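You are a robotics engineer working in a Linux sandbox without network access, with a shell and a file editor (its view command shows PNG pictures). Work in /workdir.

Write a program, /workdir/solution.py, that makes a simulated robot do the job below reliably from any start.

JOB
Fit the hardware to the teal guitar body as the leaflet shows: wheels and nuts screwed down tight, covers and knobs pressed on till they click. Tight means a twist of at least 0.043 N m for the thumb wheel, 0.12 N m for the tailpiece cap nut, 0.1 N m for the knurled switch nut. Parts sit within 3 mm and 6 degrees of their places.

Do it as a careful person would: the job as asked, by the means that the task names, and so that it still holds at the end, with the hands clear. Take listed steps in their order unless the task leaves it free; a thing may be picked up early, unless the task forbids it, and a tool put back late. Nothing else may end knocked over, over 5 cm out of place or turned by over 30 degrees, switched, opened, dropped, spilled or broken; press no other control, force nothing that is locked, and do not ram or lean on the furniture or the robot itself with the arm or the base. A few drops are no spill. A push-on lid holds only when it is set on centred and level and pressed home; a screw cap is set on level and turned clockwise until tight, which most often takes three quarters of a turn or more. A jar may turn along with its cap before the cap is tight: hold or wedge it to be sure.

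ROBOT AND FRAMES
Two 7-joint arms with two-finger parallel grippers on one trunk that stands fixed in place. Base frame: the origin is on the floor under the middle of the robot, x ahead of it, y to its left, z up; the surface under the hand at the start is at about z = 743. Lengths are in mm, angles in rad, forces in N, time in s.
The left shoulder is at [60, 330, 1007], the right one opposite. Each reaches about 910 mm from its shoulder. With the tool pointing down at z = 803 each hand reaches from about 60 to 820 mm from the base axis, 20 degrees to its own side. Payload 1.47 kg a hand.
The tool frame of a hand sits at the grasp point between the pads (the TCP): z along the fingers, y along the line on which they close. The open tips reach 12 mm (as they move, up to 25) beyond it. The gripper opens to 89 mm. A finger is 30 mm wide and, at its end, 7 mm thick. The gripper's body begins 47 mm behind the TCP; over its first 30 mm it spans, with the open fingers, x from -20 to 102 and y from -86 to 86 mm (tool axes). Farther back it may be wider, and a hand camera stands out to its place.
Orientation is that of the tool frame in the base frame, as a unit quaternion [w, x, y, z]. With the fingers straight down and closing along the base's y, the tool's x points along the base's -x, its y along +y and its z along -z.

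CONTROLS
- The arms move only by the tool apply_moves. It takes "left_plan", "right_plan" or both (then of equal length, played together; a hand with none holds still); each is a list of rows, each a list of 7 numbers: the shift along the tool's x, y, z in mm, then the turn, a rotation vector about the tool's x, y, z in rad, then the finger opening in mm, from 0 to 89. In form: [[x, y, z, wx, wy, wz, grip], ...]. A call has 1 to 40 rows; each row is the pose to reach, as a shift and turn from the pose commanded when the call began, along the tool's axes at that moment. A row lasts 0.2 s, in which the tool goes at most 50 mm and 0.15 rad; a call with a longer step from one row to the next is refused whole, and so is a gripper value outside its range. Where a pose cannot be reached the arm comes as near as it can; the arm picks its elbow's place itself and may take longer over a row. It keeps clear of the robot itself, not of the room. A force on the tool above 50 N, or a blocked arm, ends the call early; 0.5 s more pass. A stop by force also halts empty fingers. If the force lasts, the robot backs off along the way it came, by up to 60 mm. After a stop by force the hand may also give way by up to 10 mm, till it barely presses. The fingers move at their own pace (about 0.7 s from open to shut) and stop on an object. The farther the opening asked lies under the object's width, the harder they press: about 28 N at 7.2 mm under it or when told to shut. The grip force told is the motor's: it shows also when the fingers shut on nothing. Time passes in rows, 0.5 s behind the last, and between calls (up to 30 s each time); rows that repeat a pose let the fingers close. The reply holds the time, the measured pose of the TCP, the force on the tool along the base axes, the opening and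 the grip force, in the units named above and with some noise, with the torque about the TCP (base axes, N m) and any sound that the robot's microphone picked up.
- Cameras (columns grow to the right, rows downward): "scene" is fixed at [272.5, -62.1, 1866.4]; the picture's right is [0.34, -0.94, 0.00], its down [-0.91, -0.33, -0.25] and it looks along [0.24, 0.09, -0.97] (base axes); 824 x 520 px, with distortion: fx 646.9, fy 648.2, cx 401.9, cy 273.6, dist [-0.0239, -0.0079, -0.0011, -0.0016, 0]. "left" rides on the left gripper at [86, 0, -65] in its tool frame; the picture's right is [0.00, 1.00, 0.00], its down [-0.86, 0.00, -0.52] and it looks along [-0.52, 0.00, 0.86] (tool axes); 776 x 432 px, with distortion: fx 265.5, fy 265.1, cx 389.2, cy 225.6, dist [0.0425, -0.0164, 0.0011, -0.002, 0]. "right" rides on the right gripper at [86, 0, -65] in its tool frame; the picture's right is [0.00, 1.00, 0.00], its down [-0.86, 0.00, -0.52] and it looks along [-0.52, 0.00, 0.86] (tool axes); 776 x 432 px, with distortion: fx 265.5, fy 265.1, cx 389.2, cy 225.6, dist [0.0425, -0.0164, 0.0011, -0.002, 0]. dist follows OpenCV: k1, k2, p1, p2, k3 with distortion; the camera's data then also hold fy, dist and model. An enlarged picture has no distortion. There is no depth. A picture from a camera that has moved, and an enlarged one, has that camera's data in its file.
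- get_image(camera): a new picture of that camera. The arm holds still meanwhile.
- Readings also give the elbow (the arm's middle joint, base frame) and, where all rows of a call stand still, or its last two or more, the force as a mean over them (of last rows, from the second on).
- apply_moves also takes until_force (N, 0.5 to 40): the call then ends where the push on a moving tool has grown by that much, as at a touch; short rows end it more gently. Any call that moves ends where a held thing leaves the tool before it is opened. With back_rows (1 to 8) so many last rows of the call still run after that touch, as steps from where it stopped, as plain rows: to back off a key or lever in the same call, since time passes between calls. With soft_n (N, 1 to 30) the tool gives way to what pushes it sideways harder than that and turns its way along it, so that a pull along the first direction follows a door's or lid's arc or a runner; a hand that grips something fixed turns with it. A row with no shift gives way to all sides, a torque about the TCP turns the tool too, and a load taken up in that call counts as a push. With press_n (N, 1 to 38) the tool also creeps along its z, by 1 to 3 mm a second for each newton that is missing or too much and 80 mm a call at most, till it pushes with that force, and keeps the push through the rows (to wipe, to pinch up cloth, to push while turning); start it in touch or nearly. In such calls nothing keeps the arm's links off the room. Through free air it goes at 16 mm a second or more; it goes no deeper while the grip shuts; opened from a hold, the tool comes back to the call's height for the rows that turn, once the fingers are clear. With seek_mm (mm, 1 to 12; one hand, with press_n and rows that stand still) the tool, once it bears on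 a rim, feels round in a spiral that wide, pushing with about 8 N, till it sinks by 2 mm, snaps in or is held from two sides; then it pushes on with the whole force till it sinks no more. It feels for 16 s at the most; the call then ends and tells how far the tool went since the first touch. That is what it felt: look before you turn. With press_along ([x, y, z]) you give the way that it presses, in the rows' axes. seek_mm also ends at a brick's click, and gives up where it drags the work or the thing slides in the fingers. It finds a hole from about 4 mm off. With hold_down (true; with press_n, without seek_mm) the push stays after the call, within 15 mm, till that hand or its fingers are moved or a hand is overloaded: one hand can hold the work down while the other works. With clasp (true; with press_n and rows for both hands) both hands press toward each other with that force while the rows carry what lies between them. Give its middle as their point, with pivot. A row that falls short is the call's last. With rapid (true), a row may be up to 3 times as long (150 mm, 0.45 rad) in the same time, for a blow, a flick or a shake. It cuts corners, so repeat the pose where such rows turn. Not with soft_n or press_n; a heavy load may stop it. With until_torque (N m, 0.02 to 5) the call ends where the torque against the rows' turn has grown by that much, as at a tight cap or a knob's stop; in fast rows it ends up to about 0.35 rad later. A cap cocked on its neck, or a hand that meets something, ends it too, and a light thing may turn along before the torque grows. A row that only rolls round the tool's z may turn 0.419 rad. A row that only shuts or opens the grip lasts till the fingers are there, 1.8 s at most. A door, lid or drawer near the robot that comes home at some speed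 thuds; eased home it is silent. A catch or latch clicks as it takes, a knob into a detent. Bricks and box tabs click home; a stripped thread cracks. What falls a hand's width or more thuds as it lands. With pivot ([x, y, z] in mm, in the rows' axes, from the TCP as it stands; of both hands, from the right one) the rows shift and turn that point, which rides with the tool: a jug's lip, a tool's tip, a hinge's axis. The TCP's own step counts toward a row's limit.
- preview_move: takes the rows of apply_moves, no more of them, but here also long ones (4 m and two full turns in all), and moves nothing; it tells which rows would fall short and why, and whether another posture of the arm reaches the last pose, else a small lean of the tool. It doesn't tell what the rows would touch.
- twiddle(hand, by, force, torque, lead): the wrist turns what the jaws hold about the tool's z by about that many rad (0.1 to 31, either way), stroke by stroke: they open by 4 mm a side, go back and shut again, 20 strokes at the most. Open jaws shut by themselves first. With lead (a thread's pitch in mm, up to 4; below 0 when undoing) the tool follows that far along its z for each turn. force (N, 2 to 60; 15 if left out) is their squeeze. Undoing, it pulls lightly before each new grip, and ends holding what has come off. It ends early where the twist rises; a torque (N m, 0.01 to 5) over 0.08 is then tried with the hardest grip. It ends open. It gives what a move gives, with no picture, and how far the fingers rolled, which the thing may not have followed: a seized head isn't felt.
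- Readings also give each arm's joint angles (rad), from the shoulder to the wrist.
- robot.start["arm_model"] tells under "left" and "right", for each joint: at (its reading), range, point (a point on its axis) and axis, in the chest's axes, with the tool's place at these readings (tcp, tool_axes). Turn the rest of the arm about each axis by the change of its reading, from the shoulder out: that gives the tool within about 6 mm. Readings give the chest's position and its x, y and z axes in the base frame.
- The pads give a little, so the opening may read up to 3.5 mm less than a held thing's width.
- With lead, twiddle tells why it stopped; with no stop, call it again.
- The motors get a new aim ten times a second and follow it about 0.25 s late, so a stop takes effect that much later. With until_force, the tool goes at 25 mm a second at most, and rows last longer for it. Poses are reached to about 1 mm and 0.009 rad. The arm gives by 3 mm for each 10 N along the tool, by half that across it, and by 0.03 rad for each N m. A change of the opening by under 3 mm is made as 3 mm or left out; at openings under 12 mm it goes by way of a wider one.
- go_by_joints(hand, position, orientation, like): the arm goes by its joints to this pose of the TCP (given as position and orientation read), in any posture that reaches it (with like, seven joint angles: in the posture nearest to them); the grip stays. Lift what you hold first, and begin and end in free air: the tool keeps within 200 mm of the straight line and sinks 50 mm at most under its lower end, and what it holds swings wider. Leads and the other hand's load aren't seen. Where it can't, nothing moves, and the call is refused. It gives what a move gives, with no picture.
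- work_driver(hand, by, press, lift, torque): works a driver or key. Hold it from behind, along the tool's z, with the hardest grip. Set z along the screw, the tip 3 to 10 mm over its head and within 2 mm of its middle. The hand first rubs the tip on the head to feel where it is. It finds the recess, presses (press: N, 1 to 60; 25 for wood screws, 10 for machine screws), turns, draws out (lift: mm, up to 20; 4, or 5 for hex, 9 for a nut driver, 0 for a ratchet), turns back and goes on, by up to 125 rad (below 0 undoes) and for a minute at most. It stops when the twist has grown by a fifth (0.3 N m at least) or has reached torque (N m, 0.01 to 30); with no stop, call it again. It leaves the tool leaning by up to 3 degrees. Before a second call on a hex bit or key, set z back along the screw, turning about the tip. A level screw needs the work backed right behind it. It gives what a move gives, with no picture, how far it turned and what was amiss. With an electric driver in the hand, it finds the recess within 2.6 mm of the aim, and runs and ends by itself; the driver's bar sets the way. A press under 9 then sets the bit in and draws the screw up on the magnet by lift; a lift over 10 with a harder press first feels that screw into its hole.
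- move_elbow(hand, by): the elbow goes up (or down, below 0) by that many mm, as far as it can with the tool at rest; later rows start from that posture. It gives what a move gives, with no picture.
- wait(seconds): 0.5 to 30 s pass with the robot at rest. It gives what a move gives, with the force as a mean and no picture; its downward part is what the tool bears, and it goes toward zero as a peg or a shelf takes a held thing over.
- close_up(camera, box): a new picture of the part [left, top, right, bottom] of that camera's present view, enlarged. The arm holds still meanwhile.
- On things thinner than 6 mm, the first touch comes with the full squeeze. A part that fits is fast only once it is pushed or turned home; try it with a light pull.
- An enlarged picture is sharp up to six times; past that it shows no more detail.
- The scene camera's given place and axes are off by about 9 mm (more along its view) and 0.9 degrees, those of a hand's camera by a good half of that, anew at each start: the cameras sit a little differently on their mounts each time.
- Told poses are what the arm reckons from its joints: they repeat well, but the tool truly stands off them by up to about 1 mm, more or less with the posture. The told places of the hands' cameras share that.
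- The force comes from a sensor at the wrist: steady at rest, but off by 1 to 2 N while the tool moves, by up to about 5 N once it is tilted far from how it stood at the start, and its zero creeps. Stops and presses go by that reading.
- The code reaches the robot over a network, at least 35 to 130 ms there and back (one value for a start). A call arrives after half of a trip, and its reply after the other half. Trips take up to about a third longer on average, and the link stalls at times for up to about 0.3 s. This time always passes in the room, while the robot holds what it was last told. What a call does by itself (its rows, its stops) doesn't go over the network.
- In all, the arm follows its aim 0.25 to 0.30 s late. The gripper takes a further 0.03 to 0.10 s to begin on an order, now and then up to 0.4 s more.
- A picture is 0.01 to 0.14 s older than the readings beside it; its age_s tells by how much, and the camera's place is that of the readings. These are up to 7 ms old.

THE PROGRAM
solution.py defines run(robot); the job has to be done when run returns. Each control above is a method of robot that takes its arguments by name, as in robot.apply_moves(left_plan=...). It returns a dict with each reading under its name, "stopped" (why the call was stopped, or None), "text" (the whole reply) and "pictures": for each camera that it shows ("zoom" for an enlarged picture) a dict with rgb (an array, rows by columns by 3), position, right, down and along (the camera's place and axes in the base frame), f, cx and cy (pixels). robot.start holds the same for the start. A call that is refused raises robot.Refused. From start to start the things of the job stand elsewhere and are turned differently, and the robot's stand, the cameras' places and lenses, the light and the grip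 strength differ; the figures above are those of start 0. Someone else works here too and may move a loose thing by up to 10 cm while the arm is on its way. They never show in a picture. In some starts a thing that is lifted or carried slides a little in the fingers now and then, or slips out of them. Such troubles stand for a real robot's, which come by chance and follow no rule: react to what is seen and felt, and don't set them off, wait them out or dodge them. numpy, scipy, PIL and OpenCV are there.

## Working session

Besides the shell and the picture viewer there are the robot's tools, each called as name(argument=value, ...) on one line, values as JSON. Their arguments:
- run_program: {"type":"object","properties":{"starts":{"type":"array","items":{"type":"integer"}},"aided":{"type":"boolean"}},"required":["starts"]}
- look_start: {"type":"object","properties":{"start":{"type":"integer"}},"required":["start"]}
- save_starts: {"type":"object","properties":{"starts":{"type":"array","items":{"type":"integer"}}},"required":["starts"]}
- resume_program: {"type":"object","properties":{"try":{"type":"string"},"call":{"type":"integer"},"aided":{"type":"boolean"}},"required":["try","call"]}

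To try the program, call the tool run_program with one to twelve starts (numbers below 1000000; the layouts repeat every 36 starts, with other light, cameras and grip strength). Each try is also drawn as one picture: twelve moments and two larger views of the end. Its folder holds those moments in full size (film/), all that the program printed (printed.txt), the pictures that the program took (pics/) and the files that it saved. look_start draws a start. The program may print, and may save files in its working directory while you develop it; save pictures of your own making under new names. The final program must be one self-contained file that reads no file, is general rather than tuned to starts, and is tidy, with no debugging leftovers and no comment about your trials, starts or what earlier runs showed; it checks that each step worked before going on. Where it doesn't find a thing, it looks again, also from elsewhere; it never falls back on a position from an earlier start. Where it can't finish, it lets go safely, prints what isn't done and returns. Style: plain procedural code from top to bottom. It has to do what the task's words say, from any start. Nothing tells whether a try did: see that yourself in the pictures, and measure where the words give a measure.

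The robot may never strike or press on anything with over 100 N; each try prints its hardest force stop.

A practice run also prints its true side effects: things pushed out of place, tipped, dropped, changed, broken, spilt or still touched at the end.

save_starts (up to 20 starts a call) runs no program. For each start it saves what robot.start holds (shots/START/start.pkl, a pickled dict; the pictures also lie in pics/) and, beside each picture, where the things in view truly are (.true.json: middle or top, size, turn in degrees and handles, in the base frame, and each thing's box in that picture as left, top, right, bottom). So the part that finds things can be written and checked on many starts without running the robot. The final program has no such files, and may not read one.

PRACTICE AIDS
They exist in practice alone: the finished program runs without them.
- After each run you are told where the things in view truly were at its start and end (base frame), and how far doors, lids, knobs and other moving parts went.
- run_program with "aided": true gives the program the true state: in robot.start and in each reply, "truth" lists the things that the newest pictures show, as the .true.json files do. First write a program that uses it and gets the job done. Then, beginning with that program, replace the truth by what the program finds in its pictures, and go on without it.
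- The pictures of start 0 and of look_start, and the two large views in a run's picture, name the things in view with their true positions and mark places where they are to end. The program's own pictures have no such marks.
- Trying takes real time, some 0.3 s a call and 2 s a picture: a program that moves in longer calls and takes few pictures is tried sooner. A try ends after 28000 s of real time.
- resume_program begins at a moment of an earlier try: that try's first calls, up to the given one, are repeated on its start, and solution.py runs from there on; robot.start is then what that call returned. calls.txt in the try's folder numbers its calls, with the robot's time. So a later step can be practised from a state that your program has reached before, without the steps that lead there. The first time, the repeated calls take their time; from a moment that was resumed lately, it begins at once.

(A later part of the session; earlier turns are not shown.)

```bash
cd /workdir && cat p4.py p5.py
```

```text
# ---------------------------------------------------------------- finding the body and the surroundings

BODY_PLAN = joined(*[FITTINGS[at] for at in CAVITIES], NECK_POCKET, mark(OUTLINE, 0, spacing=8))
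TABLE_BOX = (150, 900, -520, 620)


def body_shape():
    """The body with all that is fitted to it so far."""
    return joined(NECK_POCKET, *FITTINGS.values(), *[carried(PARTS[p.kind].shape, p.on_body) for p in S.fitted])


def body_in(view):
    """The body's pose in a wide picture, or None."""
    z = 786 if S.body is None else S.body[2, 3]
    shape = body_shape()
    for _, T in candidates(flattened(view, z, TABLE_BOX, 2.5), BODY_PLAN, 0, np.arange(-np.pi, np.pi, 0.03), 2, 0.3):
        T = fit([view], shape, T, (10, 10, 10, 0.01, 0.01, 0.05), (6, 5, 4, 3, 2, 1.5))
        share, count = agreement(view, shape, T)
        if share > 0.5 and count > 150:
            return T
    return None


def find_body(hand):
    """Look for the body from above the table, from one place after another."""
    for x, y in ((560, -60), (520, 120), (560, -220), (650, 0), (430, 0)):
        travel(hand, any_heading(hand, (x, y, 1030)))
        T = body_in(look(hand))
        if T is not None:
            return T
    raise Setback("the guitar body is not to be seen")


def body_near(view, shape):
    """The body's pose in a picture from a camera whose mount is not yet known, or None."""
    found = []
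    for z in (0, -7, 7, -14, 14):
        nearby = np.array([shifted(S.body, (x, y, z)) for x in np.arange(-24, 25, 1.5) for y in np.arange(-24, 25, 1.5)])
        T = fit([view], shape, best_of(view, shape, nearby, 4), (10, 10, 10, 0.02, 0.02, 0.03), (4, 4, 3, 3, 2, 1.5, 1))
        found.append((agreement(view, shape, T)[0], T))
        if found[-1][0] > 0.78:
            break
    share, T = max(found, key=lambda one: one[0])
    return T if share > 0.6 else None


def calibrate(hand):
    """Find how the camera truly sits on the hand: turn the wrist above the body, then touch its top once."""
    use(hand)
    spot = apply(S.body, (0, 70, 115))
    shape, views = body_shape(), []
    ahead = bearing(hand, frame(spot)) - np.pi
    for place, turn in ((apply(S.body, (0, -40, 115)), 0), (spot, 0), (spot, -2.1), (spot, 2.1)):
        travel(hand, [pointing_down(place, ahead + turn * share) for share in (1, 0.8, 0.6)], opening=89)
        view = look(hand, apply(S.tool[hand], [(30, -165, 115), (30, 165, 115)]))
        T = body_near(view, shape)
        if T is None:
            raise Setback("the body's edges are not where they were")
        view.from_body = inv(T) @ view.camera
        views.append(view)

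    def misfit(x):
        body, mount = S.body @ frame(x[:3], x[3:6]), frame(x[6:9], x[9:])
        gaps = [inv(body @ view.from_body) @ view.told @ mount for view in views]
        return np.concatenate([np.r_[G[:3, 3], 150 * turn_of(G)] for G in gaps] + [x[6:] / MOUNT_SLACK * 0.1])

    x = least_squares(misfit, np.zeros(12), x_scale=[1, 1, 1, 0.01, 0.01, 0.01] * 2).x
    for view in views:
        view.camera = view.told @ frame(x[6:9], x[9:])
    body = fit(views, shape, S.body @ frame(x[:3], x[3:6]), (10, 10, 10, 0.02, 0.02, 0.03), (1.5, 1, 0.8),
               mount_slack=MOUNT_SLACK)
    if min(agreement(view, shape, body)[0] for view in views) < 0.6:
        raise Setback("the pictures of the body do not agree")
    above = pointing_down(apply(body, (0, 70, 25 + 22)), ahead)
    S.opening[hand] = 19
    move(hand, pointing_down(spot, ahead), step=20)
    move(hand, above, step=20, rest=1)
    if not lower(hand, 44, force=2, step=1):
        raise Setback("the fingers did not feel the body's top")
    pause(hand)
    touch = apply(S.tool[hand], (0, 0, tip_reach(width(hand))))
    move(hand, above, step=10)
    higher = apply(inv(body), touch)[2] * UP
    S.mount[hand] = inv(views[0].tool) @ shifted(views[0].camera, higher)
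    S.body = S.body_by[hand] = shifted(body, higher)


def find_leaflet(view):
    """The white leaflet leans back behind the body. Tells how clearly its foot and sides show, and its pose."""
    up, half = np.array([np.sin(LEAFLET.lean), 0, np.cos(LEAFLET.lean)]), LEAFLET.width / 2
    foot = [((0, y, 0) + 4 * up, (-7, y, 0)) for y in np.linspace(8 - half, half - 8, 24)]
    sides = [((0, side * (half - 5), 0) + h * up, (0, side * (half + 5), 0) + h * up)
             for side in (-1, 1) for h in np.linspace(8, 200, 12)]
    pairs = np.array(foot + sides)
    red = np.where(unblocked(view), np.log(cv2.blur(view.rgb[..., 0], (2, 2)) + np.float32(30)), np.nan)
    places = np.array([(S.body[0, 3] + x, S.body[1, 3] + y, table_z())
                       for x in np.arange(150, 391, 4) for y in np.arange(-150, 151, 5)])
    found = []
    for yaw in np.arange(-0.3, 0.31, 0.02):
        pixels = project(view, places[:, None, None] + apply(level((0, 0, 0), yaw), pairs))
        inside, outside = (np.where(in_picture(view, pixels[:, :, k]), sample(red, pixels[:, :, k]), np.nan) for k in (0, 1))
        paper = inside > np.nanpercentile(red, 85)
        score = np.nansum(np.where(paper, np.minimum(inside - outside, 0.3), 0 * inside - 0.15), axis=1) / 0.3 / len(pairs)
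        found.append((score.max(), level(places[score.argmax()], yaw)))
    return max(found, key=lambda one: one[0])


def find_wall(view):
    """The wall stands along the table's left edge. Tells its y, or None."""
    x, y = S.body[:2, 3]
    flat = flattened(view, table_z(), (x, x + 350, y + 400, y + 850), 3)
    rgb = sample(view.rgb, flat.pixels) + 10.0
    blueness = np.ma.median(np.ma.array(np.log(rgb[..., 2] / rgb[..., 0]), mask=~flat.valid), axis=0)
    drop = (blueness[:-6] - blueness[6:]).filled(0)
    if drop.max() < 0.15:
        return None
    return flat.origin[1] + flat.cell * (np.median(np.flatnonzero(drop > 0.6 * drop.max())) + 3)


def find_mat(view):
    T = level(apply(S.body, (0, 20, -BODY_HEIGHT)), yaw_of(S.body))
    nearby = np.array([shifted(T, (x, y, 0)) for x in np.arange(-110, 111, 4) for y in np.arange(-110, 111, 4)])
    T = fit([view], MAT.shape, best_of(view, MAT.shape, nearby, 2), (10, 10, 0.3, 0.001, 0.001, 0.1), (6, 4, 3, 2))
    return T if agreement(view, MAT.shape, T)[0] > 0.45 else None


def find_board(view):
    flat = flattened(view, table_z(), TABLE_BOX, 2)
    for _, T in candidates(flat, BOARD.shape, BOARD.height, np.arange(0, np.pi, 0.04), 1, 0.55):
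        return fit([view], BOARD.shape, T, (5, 5, 0.3, 0.001, 0.001, 0.05), (3, 2, 1.5))
    return None


def note_surroundings(view):
    """Whatever of mat, peg board, leaflet and wall shows in a wide picture and is not known yet."""
    S.mat = find_mat(view) if S.mat is None else S.mat
    S.board = S.board if (board := find_board(view)) is None else board
    clearness, leaflet = find_leaflet(view)
    if clearness > max(0.4, S.leaflet_clearness):
        S.leaflet, S.leaflet_clearness = leaflet, clearness
    if not S.wall_seen and (wall := find_wall(view)) is not None:
        S.wall, S.wall_seen = wall, True


# ---------------------------------------------------------------- finding the parts

PEDESTALS = {"switch ring": 7, "switch nut": 5}  # how high these two stand on the peg board


def is_small(kind):
    return PARTS[kind].length < 50


def is_upright(kind):
    return PARTS[kind].upright == kind


def ways_to_lie(kind):
    """Only a kind of which a part has fallen is looked for on its side and head, too."""
    upright = PARTS[kind].upright
    return [one for one in PARTS if one == upright or (PARTS[one].upright == upright and upright in S.fallen)]


def kinds_to_tell_apart(small):
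    """Knobs are told apart by colour, after their shape is found."""
    kinds = [one.replace("black", "gold") for kind in KINDS if is_small(kind) == small for one in ways_to_lie(kind)]
    return list(dict.fromkeys(kinds))


def new_part(kind, pose, clearness, on_body=None):
    return Bag(kind=kind, pose=pose, clearness=clearness, on_body=on_body)


def covers(part, place, margin):
    x, y, _ = apply(inv(pose_of(part)), place)
    size = PARTS[part.kind]
    return abs(x) < size.length / 2 + margin and abs(y) < size.width / 2 + margin


def bearing_map(kind):
    """Heights of what a part of this kind may lie on."""
    return obstacle_map(with_loose=False) if PARTS[kind].upright in S.fallen else ground_map()


def levels_under(kind, T, heights):
    """The heights at which a part may rest there."""
    at = cells(apply(T, underside(kind, 2)))
    levels = []
    for z in np.unique(heights[at[:, 0], at[:, 1]]):
        if z < table_z() + 75 and not (levels and z < levels[-1] + 1.5):
            levels.append(float(z))
    if kind in PEDESTALS and any(abs(z - table_z() - BOARD.height) < 0.5 for z in levels):
        levels.append(table_z() + BOARD.height + PEDESTALS[kind])
    return levels


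def leaning(view, kind, T, z, heights):
    """Settle a part that may lean on a step, with its lowest point at z. None if nothing would bear it there."""
    size, spin = PARTS[kind], 1e-4 if is_round(kind) else 0.1
    T = fit([view], size.shape, T, (5, 5, 2.5, 0.15, 0.15, spin), (1.5, 1, 0.8, 0.6))
    sight, foot = T[:3, 3] - view.camera[:3, 3], underside(kind, -5 * (kind == "thumb wheel"))
    T = shifted(T, sight / sight[2] * (z - apply(T, foot)[:, 2].min()))
    T = fit([view], size.shape, T, (5, 5, 0.3, 0.02, 0.02, spin), (0.8, 0.6, 0.5, 0.4))
    gaps = [headroom(heights, T, [(x, y, 0)]) for x, y in circle(3, 8)]
    return T if kind in PEDESTALS or (max(gaps) > -1.5 and min(gaps) < 1.2 + 0.6 * size.length * tilt_of(T)) else None


def sightings(view, kind, near, radius):
    """The ways in which a part of this kind could lie near that pose in a close-up, as (agreement, kind, pose)."""
    size, heights, found = PARTS[kind], bearing_map(kind), []
    spread = np.arange(0, np.pi, 0.1) if is_small(kind) else np.arange(-0.3, 0.31, 0.03)
    yaws = [0] if is_round(kind) else yaw_of(near) + spread
    (x, y, _), half = near[:3, 3], radius + max(size.length, size.width) / 2 + size.height + 4
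    for z in levels_under(kind, near, heights):
        flat = flattened(view, z, (x - half, x + half, y - half, y + half), 0.5 if is_small(kind) else 0.7)
        poses = [T for _, T in candidates(flat, size.plan, size.face, yaws, 2, 0.15) if apart(T, near) < radius]
        for T in poses + [T @ level((0, 0, 0), np.pi) for T in poses if "side" in kind]:
            if levels_under(kind, T, heights) == [z]:
                slack = (5, 5, 0.6, 0.004, 0.004, 1e-4 if is_round(kind) else 0.1)
                T = fit([view], size.shape, T, slack, (2, 1.5, 1, 0.8, 0.6, 0.5, 0.4))
            elif (T := leaning(view, kind, T, z, heights)) is None:
                continue
            share, count = agreement(view, size.shape, T)
            found.append((share * min(1, count / 20), kind, T))
    return found


def likeliest(view, kinds, near, radius):
    """The part, of these kinds, that a close-up shows near that pose; or None."""
    found = [one for kind in kinds for one in sightings(view, kind, near, radius)]
    share, kind, T = max(found, key=lambda one: one[0], default=(0, None, None))
    if share < 0.52:
        return None
    if "knob" in kind:
        spots = np.c_[circle(10.5 if is_round(kind) else 4), np.full(32, PARTS[kind].height - 0.6)]
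        red, _, blue = colour_at(view, T, spots)
        kind = ("gold " if (red - blue) / (red + blue + 20) > 0.38 else "black ") + kind.split(" ", 1)[1]
    return new_part(kind, T, share)


def spots_in(view):
    """Where a wide picture may show a part, as (kind, pose): long parts first, and the likeliest first."""
    (x, y, z), spots = view.camera[:3, 3], []
    reach = 1.1 * (z - table_z())
    box = (max(x - reach, 150), min(x + reach, 920), max(y - reach, -560), min(y + reach, S.wall - 20))
    ground = ground_map()
    for height in (table_z(), S.body[2, 3]):
        flat = flattened(view, height, box, 1.2)
        for kind in kinds_to_tell_apart(False) + kinds_to_tell_apart(True):
            size, small = PARTS[kind], is_small(kind)
            yaws = [0] if is_round(kind) else np.arange(0, np.pi, 0.2 if small else 0.07)
            for score, T in candidates(flat, size.plan, size.face, yaws, 20, 0.48 if small else 0.4):
                if abs(ground[tuple(cells(T[:3, 3]))] - height) < 20:
                    spots.append((small, -score, kind, T))
    return [spot[2:] for spot in sorted(spots, key=lambda spot: spot[:2])]


def explained(T):
    """Whether something known accounts for what shows at this spot."""
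    place = T[:3, 3]
    if any(covers(part, place, 5) for part in S.loose + S.fitted):
        return True
    if S.leaflet is not None:
        x, y, _ = apply(inv(S.leaflet), place)
        if x > 0 and abs(y) < LEAFLET.width / 2:
            return True
    on_body = apply(inv(S.body), place)
    return on_body[2] > -20 and any(norm(on_body[:2] - at) < 9 for at in FITTINGS)


def still_loose(kind):
    """How many parts of this kind must be lying about."""
    taken = S.fitted + [part for part in S.held.values() if part is not None]
    return sum(step.kind == kind for step in STEPS) - sum(PARTS[part.kind].upright == kind for part in taken)


def forget(part):
    S.loose = [one for one in S.loose if one is not part]


def survey(hand):
    """Note the surroundings and every loose part that the hand's camera sees from where it is."""
    view = look(hand)
    note_surroundings(view)
    examined = []
    for kind, T in spots_in(view):
        if not explained(T) and not any(small == is_small(kind) and apart(T, there) < 14 for small, there in examined):
            examined.append((is_small(kind), T))
            part = likeliest(look(hand, corners_of(kind, T, 14)), kinds_to_tell_apart(is_small(kind)), T, 16)
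            if part is not None and not any(covers(one, part.pose[:3, 3], 0) for one in S.loose + S.fitted):
                S.loose.append(part)
    for kind in KINDS:
        for part in loose(kind)[still_loose(kind):]:
            if part.clearness < 0.75:
                forget(part)


def loose(kind):
    """The loose parts of this kind that are known, the clearest first."""
    return sorted((part for part in S.loose if PARTS[part.kind].upright == kind), key=lambda part: -part.clearness)


VIEWPOINTS = {"right": [(400, -210), (620, -210), (620, 20)], "left": [(640, 150), (650, 310), (430, 300)]}
MORE_VIEWPOINTS = [(380, 130, 1010), (540, 260, 960), (380, -20, 1010), (380, -300, 1010), (540, -280, 960), (660, -100, 960)]


def survey_from(hand, x, y, z=1010):
    use(hand)
    travel(hand, any_heading(hand, (x, y, z), pitch=0.3), opening=89)
    survey(hand)


def search(places, found):
    """Survey from one place after another, till found() says that it is enough."""
    for x, y, z in places:
        if found():
            break
        x, y = np.clip(x, 380, 660), np.clip(y, -330, S.wall - 190)
        try:
            survey_from("left" if y > 90 else "right", x, y, z)
        except NoWay:
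            continue


def find(kind):
    """A loose part of this kind. If none is known, look for it: around where one was lost, then all over."""
    x, y = S.lost_at
    places = [(x + dx, y + dy, 960) for dx, dy in ((0, 0), (70, -70), (-70, 70))]
    search(places + [(x, y, 1010) for hand in HANDS for x, y in VIEWPOINTS[hand]] + MORE_VIEWPOINTS, lambda: loose(kind))
    if not loose(kind):
        raise Stuck(f"the {kind} is not to be found")
    return loose(kind)[0]


def all_found():
    return all(len(loose(kind)) >= still_loose(kind) for kind in KINDS)
```

```bash
cd /workdir && cat p6.py p7.py
```

```text
# ---------------------------------------------------------------- taking a part

def grip_pose(kind, turn, pitch, roll, tips):
    """The tool in the part's frame. A pitched hand takes the part near the low corner of its pads."""
    T = pointing_down((0, 0, 0), turn, pitch, roll)
    return shifted(T, tips * UP - apply(T, (-np.clip(30 * pitch, -7, 7), 0, tip_reach(GRIPS[kind].width))))


def turns_of(kind):
    """Turns about its own axis that leave a part looking the same."""
    return np.arange(0, 2 * np.pi, np.pi / 12 if is_round(kind) else np.pi)


def strain(hand, T, rise):
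    """What it costs the arm to work at T and up to rise above it; None if it cannot."""
    angle = wrist_angle(hand, T)
    if abs(angle) > 2.5 or not within_reach(hand, T) or not within_reach(hand, shifted(T, rise * UP), spare=10):
        return None
    return 4 * abs(angle + 0.4 * (hand == "left"))


def seat_turns(hand, step, in_hand, heights):
    """The turns at which the hand can bring the part to its seat, as (cost, turn), the best first."""
    points, found = gripper_points(GRIPS[step.kind].width + 8), []
    for turn in turns_of(step.kind):
        T = S.body @ level((*step.at, step.taken - 0.5), turn) @ inv(in_hand)
        cost = strain(hand, T, step.entry + 30 - step.taken)
        if cost is not None and headroom(heights, T, points) > 0.3:
            found.append((cost, turn))
    return sorted(found)


def grasps(hand, part, step):
    """The ways for this hand to take the part so that it can also seat it, the best first."""
    grip, T, found = GRIPS[part.kind], pose_of(part), []
    heights = obstacle_map(without=part)
    maps = {margin: widened(heights, margin) for margin in (1, 2, 4, 7)}
    choices = [(maps[margin], grip.width + gap, np.r_[gripper_points(grip.width + gap), gripper_points(grip.width)], cost)
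               for margin, gap, cost in ((7, 14, 0), (4, 12, 6), (2, 8, 16), (1, 5, 40))]
    for pitch in (0, 0.15, -0.15, 0.3, -0.3, 0.45, -0.45, 0.6, -0.6):
        if sum(grasp.cost < 150 * abs(pitch) for grasp in found) > 5:
            break
        seats = seat_turns(hand, step, inv(grip_pose(part.kind, 0, pitch, 0, grip.low + 1)), maps[2])
        for turn in turns_of(part.kind) if seats else []:
            for roll in (0,) if is_round(part.kind) else (0, 0.12, -0.12, 0.24, -0.24):
                tool = T @ grip_pose(part.kind, turn, pitch, roll, grip.low)
                cost = strain(hand, tool, 70)
                for heights, opening, points, tightness in choices if cost is not None else []:
                    rise = max(0, 0.8 - headroom(heights, tool, points))
                    if rise <= grip.high - grip.low:
                        found.append(Bag(cost=cost + seats[0][0] + 150 * abs(pitch) + 400 * abs(roll) + tightness + 5 * rise,
                                         turn=turn, pitch=pitch, opening=round(opening + 25 * abs(roll), 1),
                                         tool=grip_pose(part.kind, turn, pitch, roll, grip.low + rise)))
    best = {}
    for grasp in sorted(found, key=lambda grasp: grasp.cost):
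        best.setdefault((grasp.turn, grasp.pitch), grasp)
    return list(best.values())[:10]


def above(part, grasp, gap):
    """The grasp's tool pose, drawn up till the finger tips are gap above the part."""
    return shifted(pose_of(part) @ grasp.tool, (PARTS[part.kind].height - GRIPS[part.kind].low + gap) * UP)


def see_again(hand, part, radius):
    """Correct a loose part's pose from close by, and tell by how much. A part that is gone is forgotten."""
    before = part.pose
    view = look(hand, corners_of(part.kind, before, radius))
    share, T = max(sightings(view, part.kind, before, radius), key=lambda one: one[0], default=(0, None))
    if share < 0.5 or ("knob" in part.kind and knob_kind(view, T) != part.kind):
        forget(part)
        S.lost_at = before[:2, 3]
        raise Setback(f"the {part.kind} is not where it was")
    part.pose, part.clearness = T, max(share, part.clearness)
    change = inv(before) @ T
    return norm(change[:3, 3]) + 50 * norm(turn_of(change))


def approach(part, step):
    """Bring the hand that suits best above the part. Tells the hand and its grasp."""
    options = {hand: grasps(hand, part, step) for hand in HANDS}
    able = [hand for hand in HANDS if options[hand]]
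    for hand in sorted(able, key=lambda hand: options[hand][0].cost + 12 * (hand == "left")):
        use(hand)
        try:
            k = travel(hand, [above(part, grasp, 40) for grasp in options[hand]], opening=options[hand][0].opening + 10)
        except NoWay:
            continue
        return hand, options[hand][k]
    forget(part)
    S.lost_at = part.pose[:2, 3]
    raise Setback(f"no hand can get at the {part.kind}")


def take(part, step):
    """Pick the part up. Tells with which hand."""
    grip = GRIPS[part.kind]
    for _ in range(3):
        hand, grasp = approach(part, step)
        if see_again(hand, part, 14) < 7:
            break
    S.opening[hand] = grasp.opening
    settle_on(hand, above(part, grasp, 4), within=1.5)
    if see_again(hand, part, 7) > 5:
        raise Setback(f"the {part.kind} has moved")
    settle_on(hand, above(part, grasp, 2))
    z = (part.pose @ grasp.tool)[2, 3]
    for _ in range(2):
        if S.aimed[hand][2, 3] - z < 0.3 or not lower(hand, S.aimed[hand][2, 3] - z):
            break
    else:
        rise(hand, 1.2)
    if S.tool[hand][2, 3] - z > grip.high - grip.low + 1.2:
        forget(part)
        S.lost_at = part.pose[:2, 3]
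        raise Setback(f"a finger met something beside the {part.kind}")
    set_opening(hand, round(grip.width - 8, 1))
    pause(hand)
    if abs(width(hand) - grip.width + 0.5) > 2.5:
        shut = width(hand)
        set_opening(hand, grasp.opening)
        raise Setback(f"the fingers shut to {shut:.1f} mm, which is not the {part.kind}")
    in_hand = inv(grip_pose(part.kind, 0, grasp.pitch, 0, 0))
    in_hand[:3, 3] = apply(inv(S.tool[hand]), part.pose[:3, 3]) * (1, 0, 1)
    forget(part)
    S.held[hand], S.in_hand[hand] = part, in_hand
    if rise(hand, 20, step=5)["stopped"]:
        raise Setback(f"the {part.kind} did not come up")
    return hand


def check_hold(hand):
    """Make sure that the part is still between the fingers."""
    kind = S.held[hand].kind
    if width(hand) < GRIPS[kind].width - 4.5:
        S.held[hand], S.lost_at = None, S.tool[hand][:2, 3]
        raise Setback(f"the {kind} has slipped out of the fingers")


def let_go(hand):
    kind = S.held[hand].kind
    S.held[hand], S.lost_at = None, S.tool[hand][:2, 3]
    set_opening(hand, round(GRIPS[kind].width + 8, 1))
    rise(hand, 35)


def lay_aside(hand):
    """Lay the held part on a bare stretch of the body's top."""
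    part, to_tool = S.held[hand], inv(S.in_hand[hand])
    poses = [S.body @ level((*CLEARING, 15), turn) for turn in np.arange(0, 2 * np.pi, np.pi / 6)]
    poses = [T for T in poses if strain(hand, T @ to_tool, 20) is not None]
    poses.sort(key=lambda T: strain(hand, T @ to_tool, 20) + 40 * abs(np.sin(yaw_of(inv(S.body) @ T))))
    T = poses[travel(hand, [T @ to_tool for T in poses])]
    for _ in range(2):
        lower(hand, held_height(hand) + 2)
    let_go(hand)
    S.loose.append(new_part(part.kind, T @ frame(-15 * UP), part.clearness))


# ---------------------------------------------------------------- seating a part

def see_body(hand):
    """Correct the body's pose, as this arm reckons it, from a wide picture. Tells whether it lies where it lay."""
    view, shape = look(hand), body_shape()
    view.blockers += held_solids(hand)
    T = fit([view], shape, S.body_by[hand], (1.5, 1.5, 0.4, 0.001, 0.001, 0.003), (3, 2, 1.5, 1, 0.8))
    there = agreement(view, shape, T)[0] > 0.45
    S.body = T if there else S.body_by[hand]
    return there


def follow_body(hand):
    """Look for the body from high above, in case it has been moved."""
    change = inv(S.body) @ find_body(hand)
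    if norm(change[:2, 3]) + 150 * abs(yaw_of(change)) > 5:
        S.body_by = {one: T @ level((*change[:2, 3], 0), yaw_of(change)) for one, T in S.body_by.items()}
        S.body = S.body_by[hand]


def held_solids(hand):
    part = S.held[hand]
    if part is None:
        return []
    size = PARTS[part.kind]
    hull = loft(footprint(part.kind, 0.8), [(1, -0.8), (1, size.height + 0.5)], spacing=99)
    return carried(hull, S.tool[hand] @ S.in_hand[hand]).solids


def see_in_hand(hand, view):
    """Correct the held part's pose in the fingers. It may have slid or tipped between the pads."""
    kind = S.held[hand].kind
    shape, spin = PARTS[kind].shape, 1e-4 if is_round(kind) else 0.02
    expected = view.tool @ S.in_hand[hand]
    T = fit([view], shape, expected, (2, 0.6, 0.4, 0.01, 0.03, spin), (1.2, 1, 0.8, 0.6, 0.5, 0.4))
    share = agreement(view, shape, T)[0]
    if share < 0.55 or apart(T, expected) > 1.2:
        found = [(share, T)]
        for z in (0, -3, -6, 3):
            nearby = np.array([expected @ frame((x, 0, z), (0, tip, 0)) for x in np.arange(-12, 12.1, 0.4)
                               for tip in np.arange(-0.4, 0.41, 0.05)])
            T = fit([view], shape, best_of(view, shape, nearby, 2), (3, 0.6, 3, 0.03, 0.1, spin), (1.2, 1, 0.8, 0.6, 0.5, 0.4))
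            found.append((agreement(view, shape, T)[0], T))
        share, T = max(found, key=lambda one: one[0])
    S.last_share = share
    if share < 0.45:
        raise Setback(f"the {kind} does not sit in the fingers as it should")
    S.in_hand[hand] = inv(view.tool) @ T


def aim(hand, step):
    """Measure the held part and its seat in one close-up."""
    check_hold(hand)
    seat = S.body @ level((*step.at, 0), yaw_of(inv(S.body) @ S.tool[hand] @ S.in_hand[hand]))
    view = look(hand, np.r_[corners_of(step.kind, S.tool[hand] @ S.in_hand[hand], 5), corners_of(step.kind, seat, 3)])
    see_in_hand(hand, view)
    view.blockers += held_solids(hand)
    S.body = fit([view], body_shape(), S.body, (0.6, 0.6, 0.1, 2e-4, 2e-4, 2e-4), (1, 0.8, 0.6, 0.5))


def over_seat(hand, step, turn, z, off=(0, 0)):
    """The tool pose that holds the part's underside z above the body at its seat."""
    return S.body @ level((*np.add(step.at, off), z), turn) @ inv(S.in_hand[hand])


def held_height(hand):
    return apply(inv(S.body), (S.tool[hand] @ S.in_hand[hand])[:3, 3])[2]


def bring(hand, step):
    """Carry the part to above its seat. Tells how it is turned there."""
    for attempt in range(2):
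        turns = [turn for _, turn in seat_turns(hand, step, S.in_hand[hand], widened(obstacle_map(), 2))][:10]
        turn = turns[travel(hand, [over_seat(hand, step, turn, step.entry + 14) for turn in turns])]
        if see_body(hand) or attempt:
            return turn
        follow_body(hand)


def ease_down(hand, step):
    """Lower the part on its seat and give way where the seat guides it. Tells whether the seat has taken it."""
    points, heights = gripper_points(GRIPS[step.kind].width + 8), obstacle_map()
    free, stalls = force_on(hand), 0
    for _ in range(7):
        before = held_height(hand)
        touched = lower(hand, min(before - step.home + 2, headroom(heights, S.tool[hand], points) - 0.5), force=3.5)
        check_hold(hand)
        stalls += before - held_height(hand) < 0.8
        if not touched or stalls > (held_height(hand) > step.taken) or held_height(hand) < step.home + 0.7:
            break
        sideways = (force_on(hand) - free) * (1, 1, 0)
        if norm(sideways) > 2:
            move(hand, shifted(S.aimed[hand], 0.25 * sideways), until_force=10)
    return held_height(hand) < step.taken


def catch_thread(hand):
    """Give the held part a little turn clockwise and try it with a light pull. Tells whether the thread holds it."""
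    start = S.aimed[hand]
    axis = frame((start @ S.in_hand[hand])[:3, 3])
    turns = [axis @ frame((0, 0, -0.5), -angle * UP) @ inv(axis) @ start for angle in np.arange(1, 6) * 0.12]
    play(hand, turns + turns[-1:], until_force=12)
    before = force_on(hand)
    rise(hand, 2.5)
    check_hold(hand)
    return force_on(hand)[2] < min(before[2], 0) - 2


NUDGES = [(0, 0), (0, 0), (0.5, 0), (-0.5, 0), (0, 0.5), (0, -0.5), (0.9, 0), (-0.9, 0)]


def seat(hand, step):
    """Set the held part on its seat, press it till it clicks if it is of that sort, and let go."""
    turn = bring(hand, step)
    aim(hand, step)
    for nudge in NUDGES:
        settle_on(hand, over_seat(hand, step, turn, step.entry + 4), within=1.5)
        aim(hand, step)
        settle_on(hand, over_seat(hand, step, turn, step.entry + 1.5, nudge), within=0.4)
        if ease_down(hand, step) and (not step.thread or catch_thread(hand)):
            break
        rise(hand, step.entry + 4 - held_height(hand), step=3)
    else:
        raise Setback(f"the {step.kind} does not go on")
    if step.clicks:
        press(hand, (15, 25))
    let_go(hand)


def press(hand, forces):
    """Press straight down, harder and harder, till a click is heard."""
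    start, clicks = S.tool[hand], S.clicks
    for force in forces:
        reply = play(hand, [S.aimed[hand]] * 6, press_n=force, press_along=[float(k) for k in -S.aimed[hand][2, :3]])
        if S.clicks > clicks or reply["stopped"] or start[2, 3] - S.tool[hand][2, 3] > 12:
            break


# ---------------------------------------------------------------- checking and making fast

def hand_over(step, z, opening):
    """Bring a hand upright over the seat, its finger tips z above the body. Tells which hand.

    Screwing swings the elbow about, so it falls to the right hand, which is far from the wall.
    """
    for hand in ("right", "left") if step.thread else sorted(HANDS, key=lambda one: S.tool[one][2, 3]):
        place = apply(S.body, (*step.at, z + tip_reach(opening)))
        goals = [pointing_down(place, yaw_of(S.body) + turn) for turn in turns_of(step.kind)]
        goals = [T for T in goals if strain(hand, shifted(T, -z * UP), z) is not None]
        goals.sort(key=lambda T: strain(hand, T, 0) + 3 * abs(wrap(yaw_of(T) - yaw_of(S.tool[hand]))))
        if goals:
            use(hand)
            try:
                travel(hand, goals[:8], opening=opening)
            except NoWay:
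                continue
            return hand
    raise Setback(f"no hand gets over the seat of the {step.kind}")


def inspect(step):
    """Look at a seat. Tells the hand, and the part's pose on the body if the part is on that seat."""
    size = PARTS[step.kind]
    for attempt in range(2):
        hand = hand_over(step, max(step.entry, step.taken + size.height) + 15, min(size.width + 30, 89))
        if see_body(hand) or attempt:
            break
        follow_body(hand)
    seat_pose = S.body @ frame((*step.at, step.home))
    view = look(hand, np.r_[corners_of(step.kind, seat_pose, 8), corners_of(step.kind, shifted(seat_pose, 10 * UP), 8)])
    found = []
    for rise in np.arange(0, min(step.entry, step.taken + 6) - step.home + 0.1, 1.5):
        spin = 1e-4 if is_round(step.kind) else 0.02
        T = fit([view], size.shape, seat_pose @ frame(rise * UP), (0.15, 0.15, 2, 0.03, 0.03, spin), (1.2, 1, 0.8, 0.6, 0.5, 0.4))
        found.append((agreement(view, size.shape, T)[0], T))
    share, T = max(found, key=lambda one: one[0])
    S.last_share = share
    return hand, inv(S.body) @ T if share > 0.5 else None


def is_home(step, T):
    return T is not None and abs(T[2, 3] - step.home) < 2.2 and tilt_of(T) < 0.1


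def upright_at(step, z, heading):
    """The tool pose upright over the seat, with the TCP z above the body."""
    return pointing_down(apply(S.body, (*step.at, z)), heading)


def screw(hand, step, T):
    """Turn the part that sits on its thread at T till it is tight. Tells whether the twist rose as asked."""
    grip, thread = GRIPS[step.kind], step.thread
    S.opening[hand] = round(grip.width + 8, 1)
    heading, reach = yaw_of(S.aimed[hand]), thread.tips + tip_reach(grip.width)
    height = PARTS[step.kind].height + 2
    settle_on(hand, upright_at(step, T[2, 3] + reach + height, heading))
    if lower(hand, height) and S.tool[hand][2, 3] > upright_at(step, T[2, 3] + reach + 1, 0)[2, 3]:
        raise Setback(f"a finger met something beside the {step.kind}")
    for _ in range(thread.turns + 2):
        reply = call("twiddle", hand=hand, by=2 * np.pi, force=15, torque=thread.torque, lead=thread.lead)
        S.aimed[hand], tight = S.tool[hand], "rose to the torque" in reply["text"]
        if tight or reply["stopped"]:
            break
        z = max(step.home + reach - 0.5, apply(inv(S.body), S.tool[hand][:3, 3])[2])
        settle_on(hand, upright_at(step, z, heading), within=1.2)
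    rise(hand, 35)
    return tight


def push_home(hand, step, T):
    """Press on the part that sits on its seat at T with the tips of the shut fingers."""
    S.opening[hand] = 12
    top = T[2, 3] + PARTS[step.kind].height + tip_reach(12)
    settle_on(hand, upright_at(step, top + 5, yaw_of(S.aimed[hand])))
    if lower(hand, 10):
        press(hand, (15, 25, 34))
    rise(hand, 35)
```

```bash
cd /workdir && cat p9.py log.py mk ld.py tr t14.py; ls runs | tail -30
```

```text
# ---------------------------------------------------------------- the job

def begin(robot):
    start = robot.start
    S.robot, S.readings, S.arm_model = robot, start, start["arm_model"]
    S.chest = frame(start["chest position"], turn_of(np.transpose(start["chest axes"])))
    S.tool = {hand: tool_in(start, hand) for hand in HANDS}
    S.aimed = dict(S.tool)
    S.opening = {hand: 89 for hand in HANDS}
    S.held = {hand: None for hand in HANDS}
    S.in_hand = {}
    S.lens = {hand: view_of(start["pictures"][hand]) for hand in HANDS}
    S.mount = {hand: inv(S.tool[hand]) @ S.lens[hand].told for hand in HANDS}
    S.body = S.mat = S.board = S.leaflet = None
    S.body_by = {}  # the arms reckon places a little differently
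    S.leaflet_clearness = 0
    S.wall, S.wall_seen = SHOULDER["left"][1] + 150, False
    S.loose, S.fitted = [], []
    S.lost_at = (550, 200)
    S.clicks = 0


def first_view(hand):
    start = S.robot.start
    return hand_view(hand, start["pictures"][hand], tool_in(start, hand), start[hand + "_grip_width"])


def get_bearings():
    """Find the body, calibrate both hand cameras on it, and find the parts and what stands around."""
    S.body = body_in(first_view("right"))
    for hand in ("right", "left"):
        for attempt in range(3):
            try:
                if S.body is None or attempt:
                    use(hand)
                    S.body = find_body(hand)
                calibrate(hand)
                break
            except Setback as why:
                print(why)
        else:
            raise Stuck(f"the {hand} camera cannot be calibrated on the guitar body")
        note_surroundings(first_view(hand))
        search([(x, y, 1010) for x, y in VIEWPOINTS[hand]], lambda: False)
    search(MORE_VIEWPOINTS, all_found)


def holder():
    return next((hand for hand in HANDS if S.held[hand] is not None), None)


def draw_back():
    """After a setback: note a part that has left the fingers, and lift the working hand clear."""
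    hand = min(HANDS, key=lambda one: S.tool[one][2, 3])
    if S.held[hand] is not None:
        pause(hand)
        try:
            check_hold(hand)
        except Setback as why:
            print(why)
    room = headroom(widened(obstacle_map(), 10), S.tool[hand], carried_points(hand, S.opening[hand]))
    if room < 10:
        rise(hand, min(10 - room, 50), step=5)


def fit_part(step):
    """Do one step of the leaflet; after a setback, look how things stand and go on from there."""
    S.clicks, clumsy, near_seat = 0, 0, False
    for attempt in range(12):
        try:
            if attempt:
                draw_back()
            if clumsy >= 2 and holder():
                lay_aside(holder())
                clumsy = 0
            hand, T = inspect(step) if near_seat and not holder() else (None, None)
            if T is None:
                hand = holder() or take(find(step.kind), step)
                S.clicks, near_seat = 0, True
                seat(hand, step)
                hand, T = inspect(step)
            if T is None:
                near_seat = False
                raise Setback(f"the {step.kind} is not on its seat")
            if step.thread:
                if not screw(hand, step, T):
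                    raise Setback(f"the {step.kind} is not tight yet")
                hand, T = inspect(step)
            elif step.clicks and not S.clicks:
                push_home(hand, step, T)
                hand, T = inspect(step)
            if not is_home(step, T):
                raise Setback(f"the {step.kind} is not home")
            S.fitted.append(new_part(step.kind, None, 1, level((*step.at, step.home), np.pi * round(yaw_of(T) / np.pi))))
            return
        except Setback as why:
            print(why)
            clumsy += holder() is not None
    raise Stuck(f"the {step.kind} could not be fitted")


def clear_away():
    """Lay down what is held, and take both hands away from the work."""
    for action in (draw_back, lambda: holder() and lay_aside(holder()), lambda: park("right"), lambda: park("left")):
        try:
            action()
        except Setback as why:
            print(why)


def run(robot):
    begin(robot)
    try:
        get_bearings()
        for step in STEPS:
            fit_part(step)
        print("All the hardware is fitted.")
    except Stuck as why:
        print(f"Stopped: {why}. Not fitted: {', '.join(step.kind for step in STEPS[len(S.fitted):])}.")
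    clear_away()


import pickle as _pk, time as _tm, inspect as _ins, sys as _sys
LOG=[]; _N=[0]; _TR=[None]; _F=open('trace.txt','w')
def fmt(T): return f"{np.round(T[:3,3],2).tolist()} {np.round(turn_of(T),3).tolist()}"
_print=print
def note(*a): _print(*a,file=_F,flush=True)
def _where():
    f=_sys._getframe(2); out=[]
    while f and len(out)<4:
        if f.f_code.co_name not in('run','_run','_w','fit_part','resume','go','play','move','<module>','_run_code','_run_module_as_main'): out.append(f.f_code.co_name)
        f=f.f_back
    return '<'.join(out)
_call=call
def call(control,**a):
    try: r=_call(control,**a)
    except Exception as e: note('REFUSED',control,e); raise
    _N[0]+=1; w=_where()
    if r.get('truth') is not None: _TR[0]=r['truth']
    for k,p in (r.get('pictures') or {}).items():
        if 'examine' in w and not KEEP_ALL: continue
        p=dict(p); p['rgb']=cv2.imencode('.png',p['rgb'])[1]; p['hand']=a.get('camera'); p['tag']=w; p['n']=_N[0]; p['mount']=S.mount[a['camera']].copy() if a.get('camera') in S.mount else None
        p['r']={k:v for k,v in S.readings.items() if k not in('pictures','text','arm_model','truth')}; p['truth']=r.get('truth'); p['S']=_pk.dumps(_state()); LOG.append(p)
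    h=a.get('hand') or a.get('camera') or ('left' if 'left_plan' in a else 'right')
    if control in('get_image','close_up'):
        if 'examine' not in w: note(_N[0],control,h,w)
    else:
        extra=' | '.join(l for l in r['text'].split('\n') if not l.startswith(('left','right','chest','time','hardest','stops so')))
        note(_N[0],r['time'],control[:7],h[0],w,r[h+'_position'],'F',r[h+'_wrist_force'],'M',r[h+'_wrist_torque'],'w',r[h+'_grip_width'],'hd',round(yaw_of(S.tool[h]),2),'j3/7',r[h+'_joint angles'][2],r[h+'_joint angles'][6],'gap',round(wall_gap(*arm_at('left',joint_angles('left'))[:2])),extra.replace('the force on the tool changed by as much as was asked; the commanded pose now lies on the row\'s line, as far along as the tool got','TOUCH'))
    return r
KEEP_ALL=False
def _state():
    d={k:v for k,v in S.__dict__.items() if k not in('robot','readings','lens')}
    d['lens']={h:Bag(f=v.f,centre=v.centre,size=v.size) for h,v in S.lens.items()}
    d['readings']={k:v for k,v in S.readings.items() if k not in('pictures','text','arm_model','truth')}
    return d
def checkpoint(tag):
    note('CHECKPOINT',tag,_N[0]); _pk.dump(_state(),open(f'state_{_N[0]}.pkl','wb'))
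def restore(robot,path,n):
    S.__dict__.update(_pk.load(open(f'/workdir/{path}/state_{n}.pkl','rb'))); S.robot=robot; _N[0]=n
def dump(): _pk.dump(LOG,open('log.pkl','wb'))
def _trace(name,after):
    f=globals()[name]
    def _w(*a,**k):
        r=f(*a,**k); note('   >',name,after(r,*a,**k)); return r
    globals()[name]=_w
_trace('see_again',lambda r,h,p,rad:f'{p.kind} change {r:.2f} clear {p.clearness:.2f} {fmt(p.pose)}')
_trace('see_body',lambda r,h:f'{r} {fmt(S.body)}')
_trace('aim',lambda r,h,st:f'share {S.last_share:.2f} hand {fmt(S.in_hand[h]@FINGERS_DOWN)} body {fmt(S.body)} part-on-body {fmt(inv(S.body)@S.tool[h]@S.in_hand[h])}')
_trace('ease_down',lambda r,h,st:f'{r} {fmt(inv(S.body)@S.tool[h]@S.in_hand[h])}')
_trace('catch_thread',lambda r,h:f'{r}')
_trace('approach',lambda r,p,st:f'{p.kind} {r[0]} cost {r[1].cost:.0f} pitch {r[1].pitch} opening {r[1].opening} {fmt(p.pose)}')
_trace('inspect',lambda r,st:f'{st.kind} share {S.last_share:.2f} {None if r[1] is None else fmt(r[1])} TRUTH '+str([(t['name'][-6:],t['centre'],t.get('yaw'),t.get('tilt'),t.get('foot_top_z')) for t in (_TR[0] or []) if st.kind.split()[-1] in t['name'] and norm(np.array(t['centre'][:2])-apply(S.body,(*st.at,0))[:2])<20]))
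_run=run
def print(*a): _print(round(S.readings['time']),_N[0],*a); note('PRINT',*a)
_fit_part=fit_part
def fit_part(step):
    checkpoint(f'{len(S.fitted)} {step.kind}'); _fit_part(step); dump()
def resume(robot,path,n,last=16):
    restore(robot,path,n)
    try:
        for step in STEPS[len(S.fitted):last]: fit_part(step)
    except Stuck as why: print('STUCK',why)
    clear_away()
def run(robot):
    try: (go if 'go' in globals() else _run)(robot)
    except Exception as e:
        import traceback; note(traceback.format_exc()); _print('CRASH',repr(e)[:150],[(f.name,f.lineno) for f in traceback.extract_tb(e.__traceback__)][-4:])
    finally: dump()
#!/bin/bash
cd /workdir; cat p1.py p2.py p3.py p4.py $(ls p5.py p6.py p7.py 2>/dev/null) p9.py "$@" > solution.py && python3 -m py_compile solution.py
for f in ('p1','p2','p3','p4','p5','p6','p7','p9','dv'): exec(open(f+'.py').read())
def load(run):
    return {p['n']:p for p in pickle.load(open(f'runs/{run}/log.pkl','rb'))}
def get(L,n):
    p=dict(L[n]); S.__dict__.update(pickle.loads(p['S'])); p['rgb']=cv2.imdecode(p['rgb'],1); h=p['hand']
    if h=='scene': return view_of(p),h
    return hand_view(h,p,S.tool[h],width(h)),h
def fmt(T): return f"{np.round(T[:3,3],2).tolist()} {np.round(turn_of(T),3).tolist()}"
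#!/bin/bash
# tr RUN from to : compact trace
awk -v a=$2 -v b=$3 '{ if ($1 ~ /^[0-9]+$/) n=$1; if (n>=a && n<=b) print }' /workdir/runs/$1/trace.txt | sed -E 's/ apply_m / /; s/ M \[[^]]*\]//; s/ hd .* gap -?[0-9]+//; s/<[a-z_<]*//; s/stopped in row ([0-9]+) \([a-z]+ hand\):/r\1/; s/, /,/g' | grep -v -E '^[0-9]+ (close_up|get_image)' | cut -c1-${4:-200}
exec(open('ld.py').read())
ims=[]
for a in sys.argv[1:]:
    run,ns=a.split(':'); L=load(run)
    for n in map(int,ns.split(',')):
        v,h=get(L,n); ims.append(lite(v.rgb)); cv2.putText(ims[-1],f'{run} {n}',(5,20),0,.6,(0,255,255),1)
        for t in L[n]['truth'] or []:
            if t['tilt']>3: print(run,n,t['name'],t['centre'],t['yaw'],t['tilt'],t['foot_top_z'])
if len(ims)%2: ims.append(0*ims[0])
cv2.imwrite('tmp/a.png',np.vstack([np.hstack(ims[i:i+2]) for i in range(0,len(ims),2)]))
023_start0
023_start1
023_start2
023_start3
023_start4
023_start5
023_start6
023_start7
024_start3
025_start0
025_start1
025_start2
025_start3
025_start4
025_start5
025_start6
025_start7
026_start2
027_start0
027_start1
027_start10
027_start11
027_start12
027_start3
027_start4
027_start5
027_start6
027_start7
027_start8
027_start9
```

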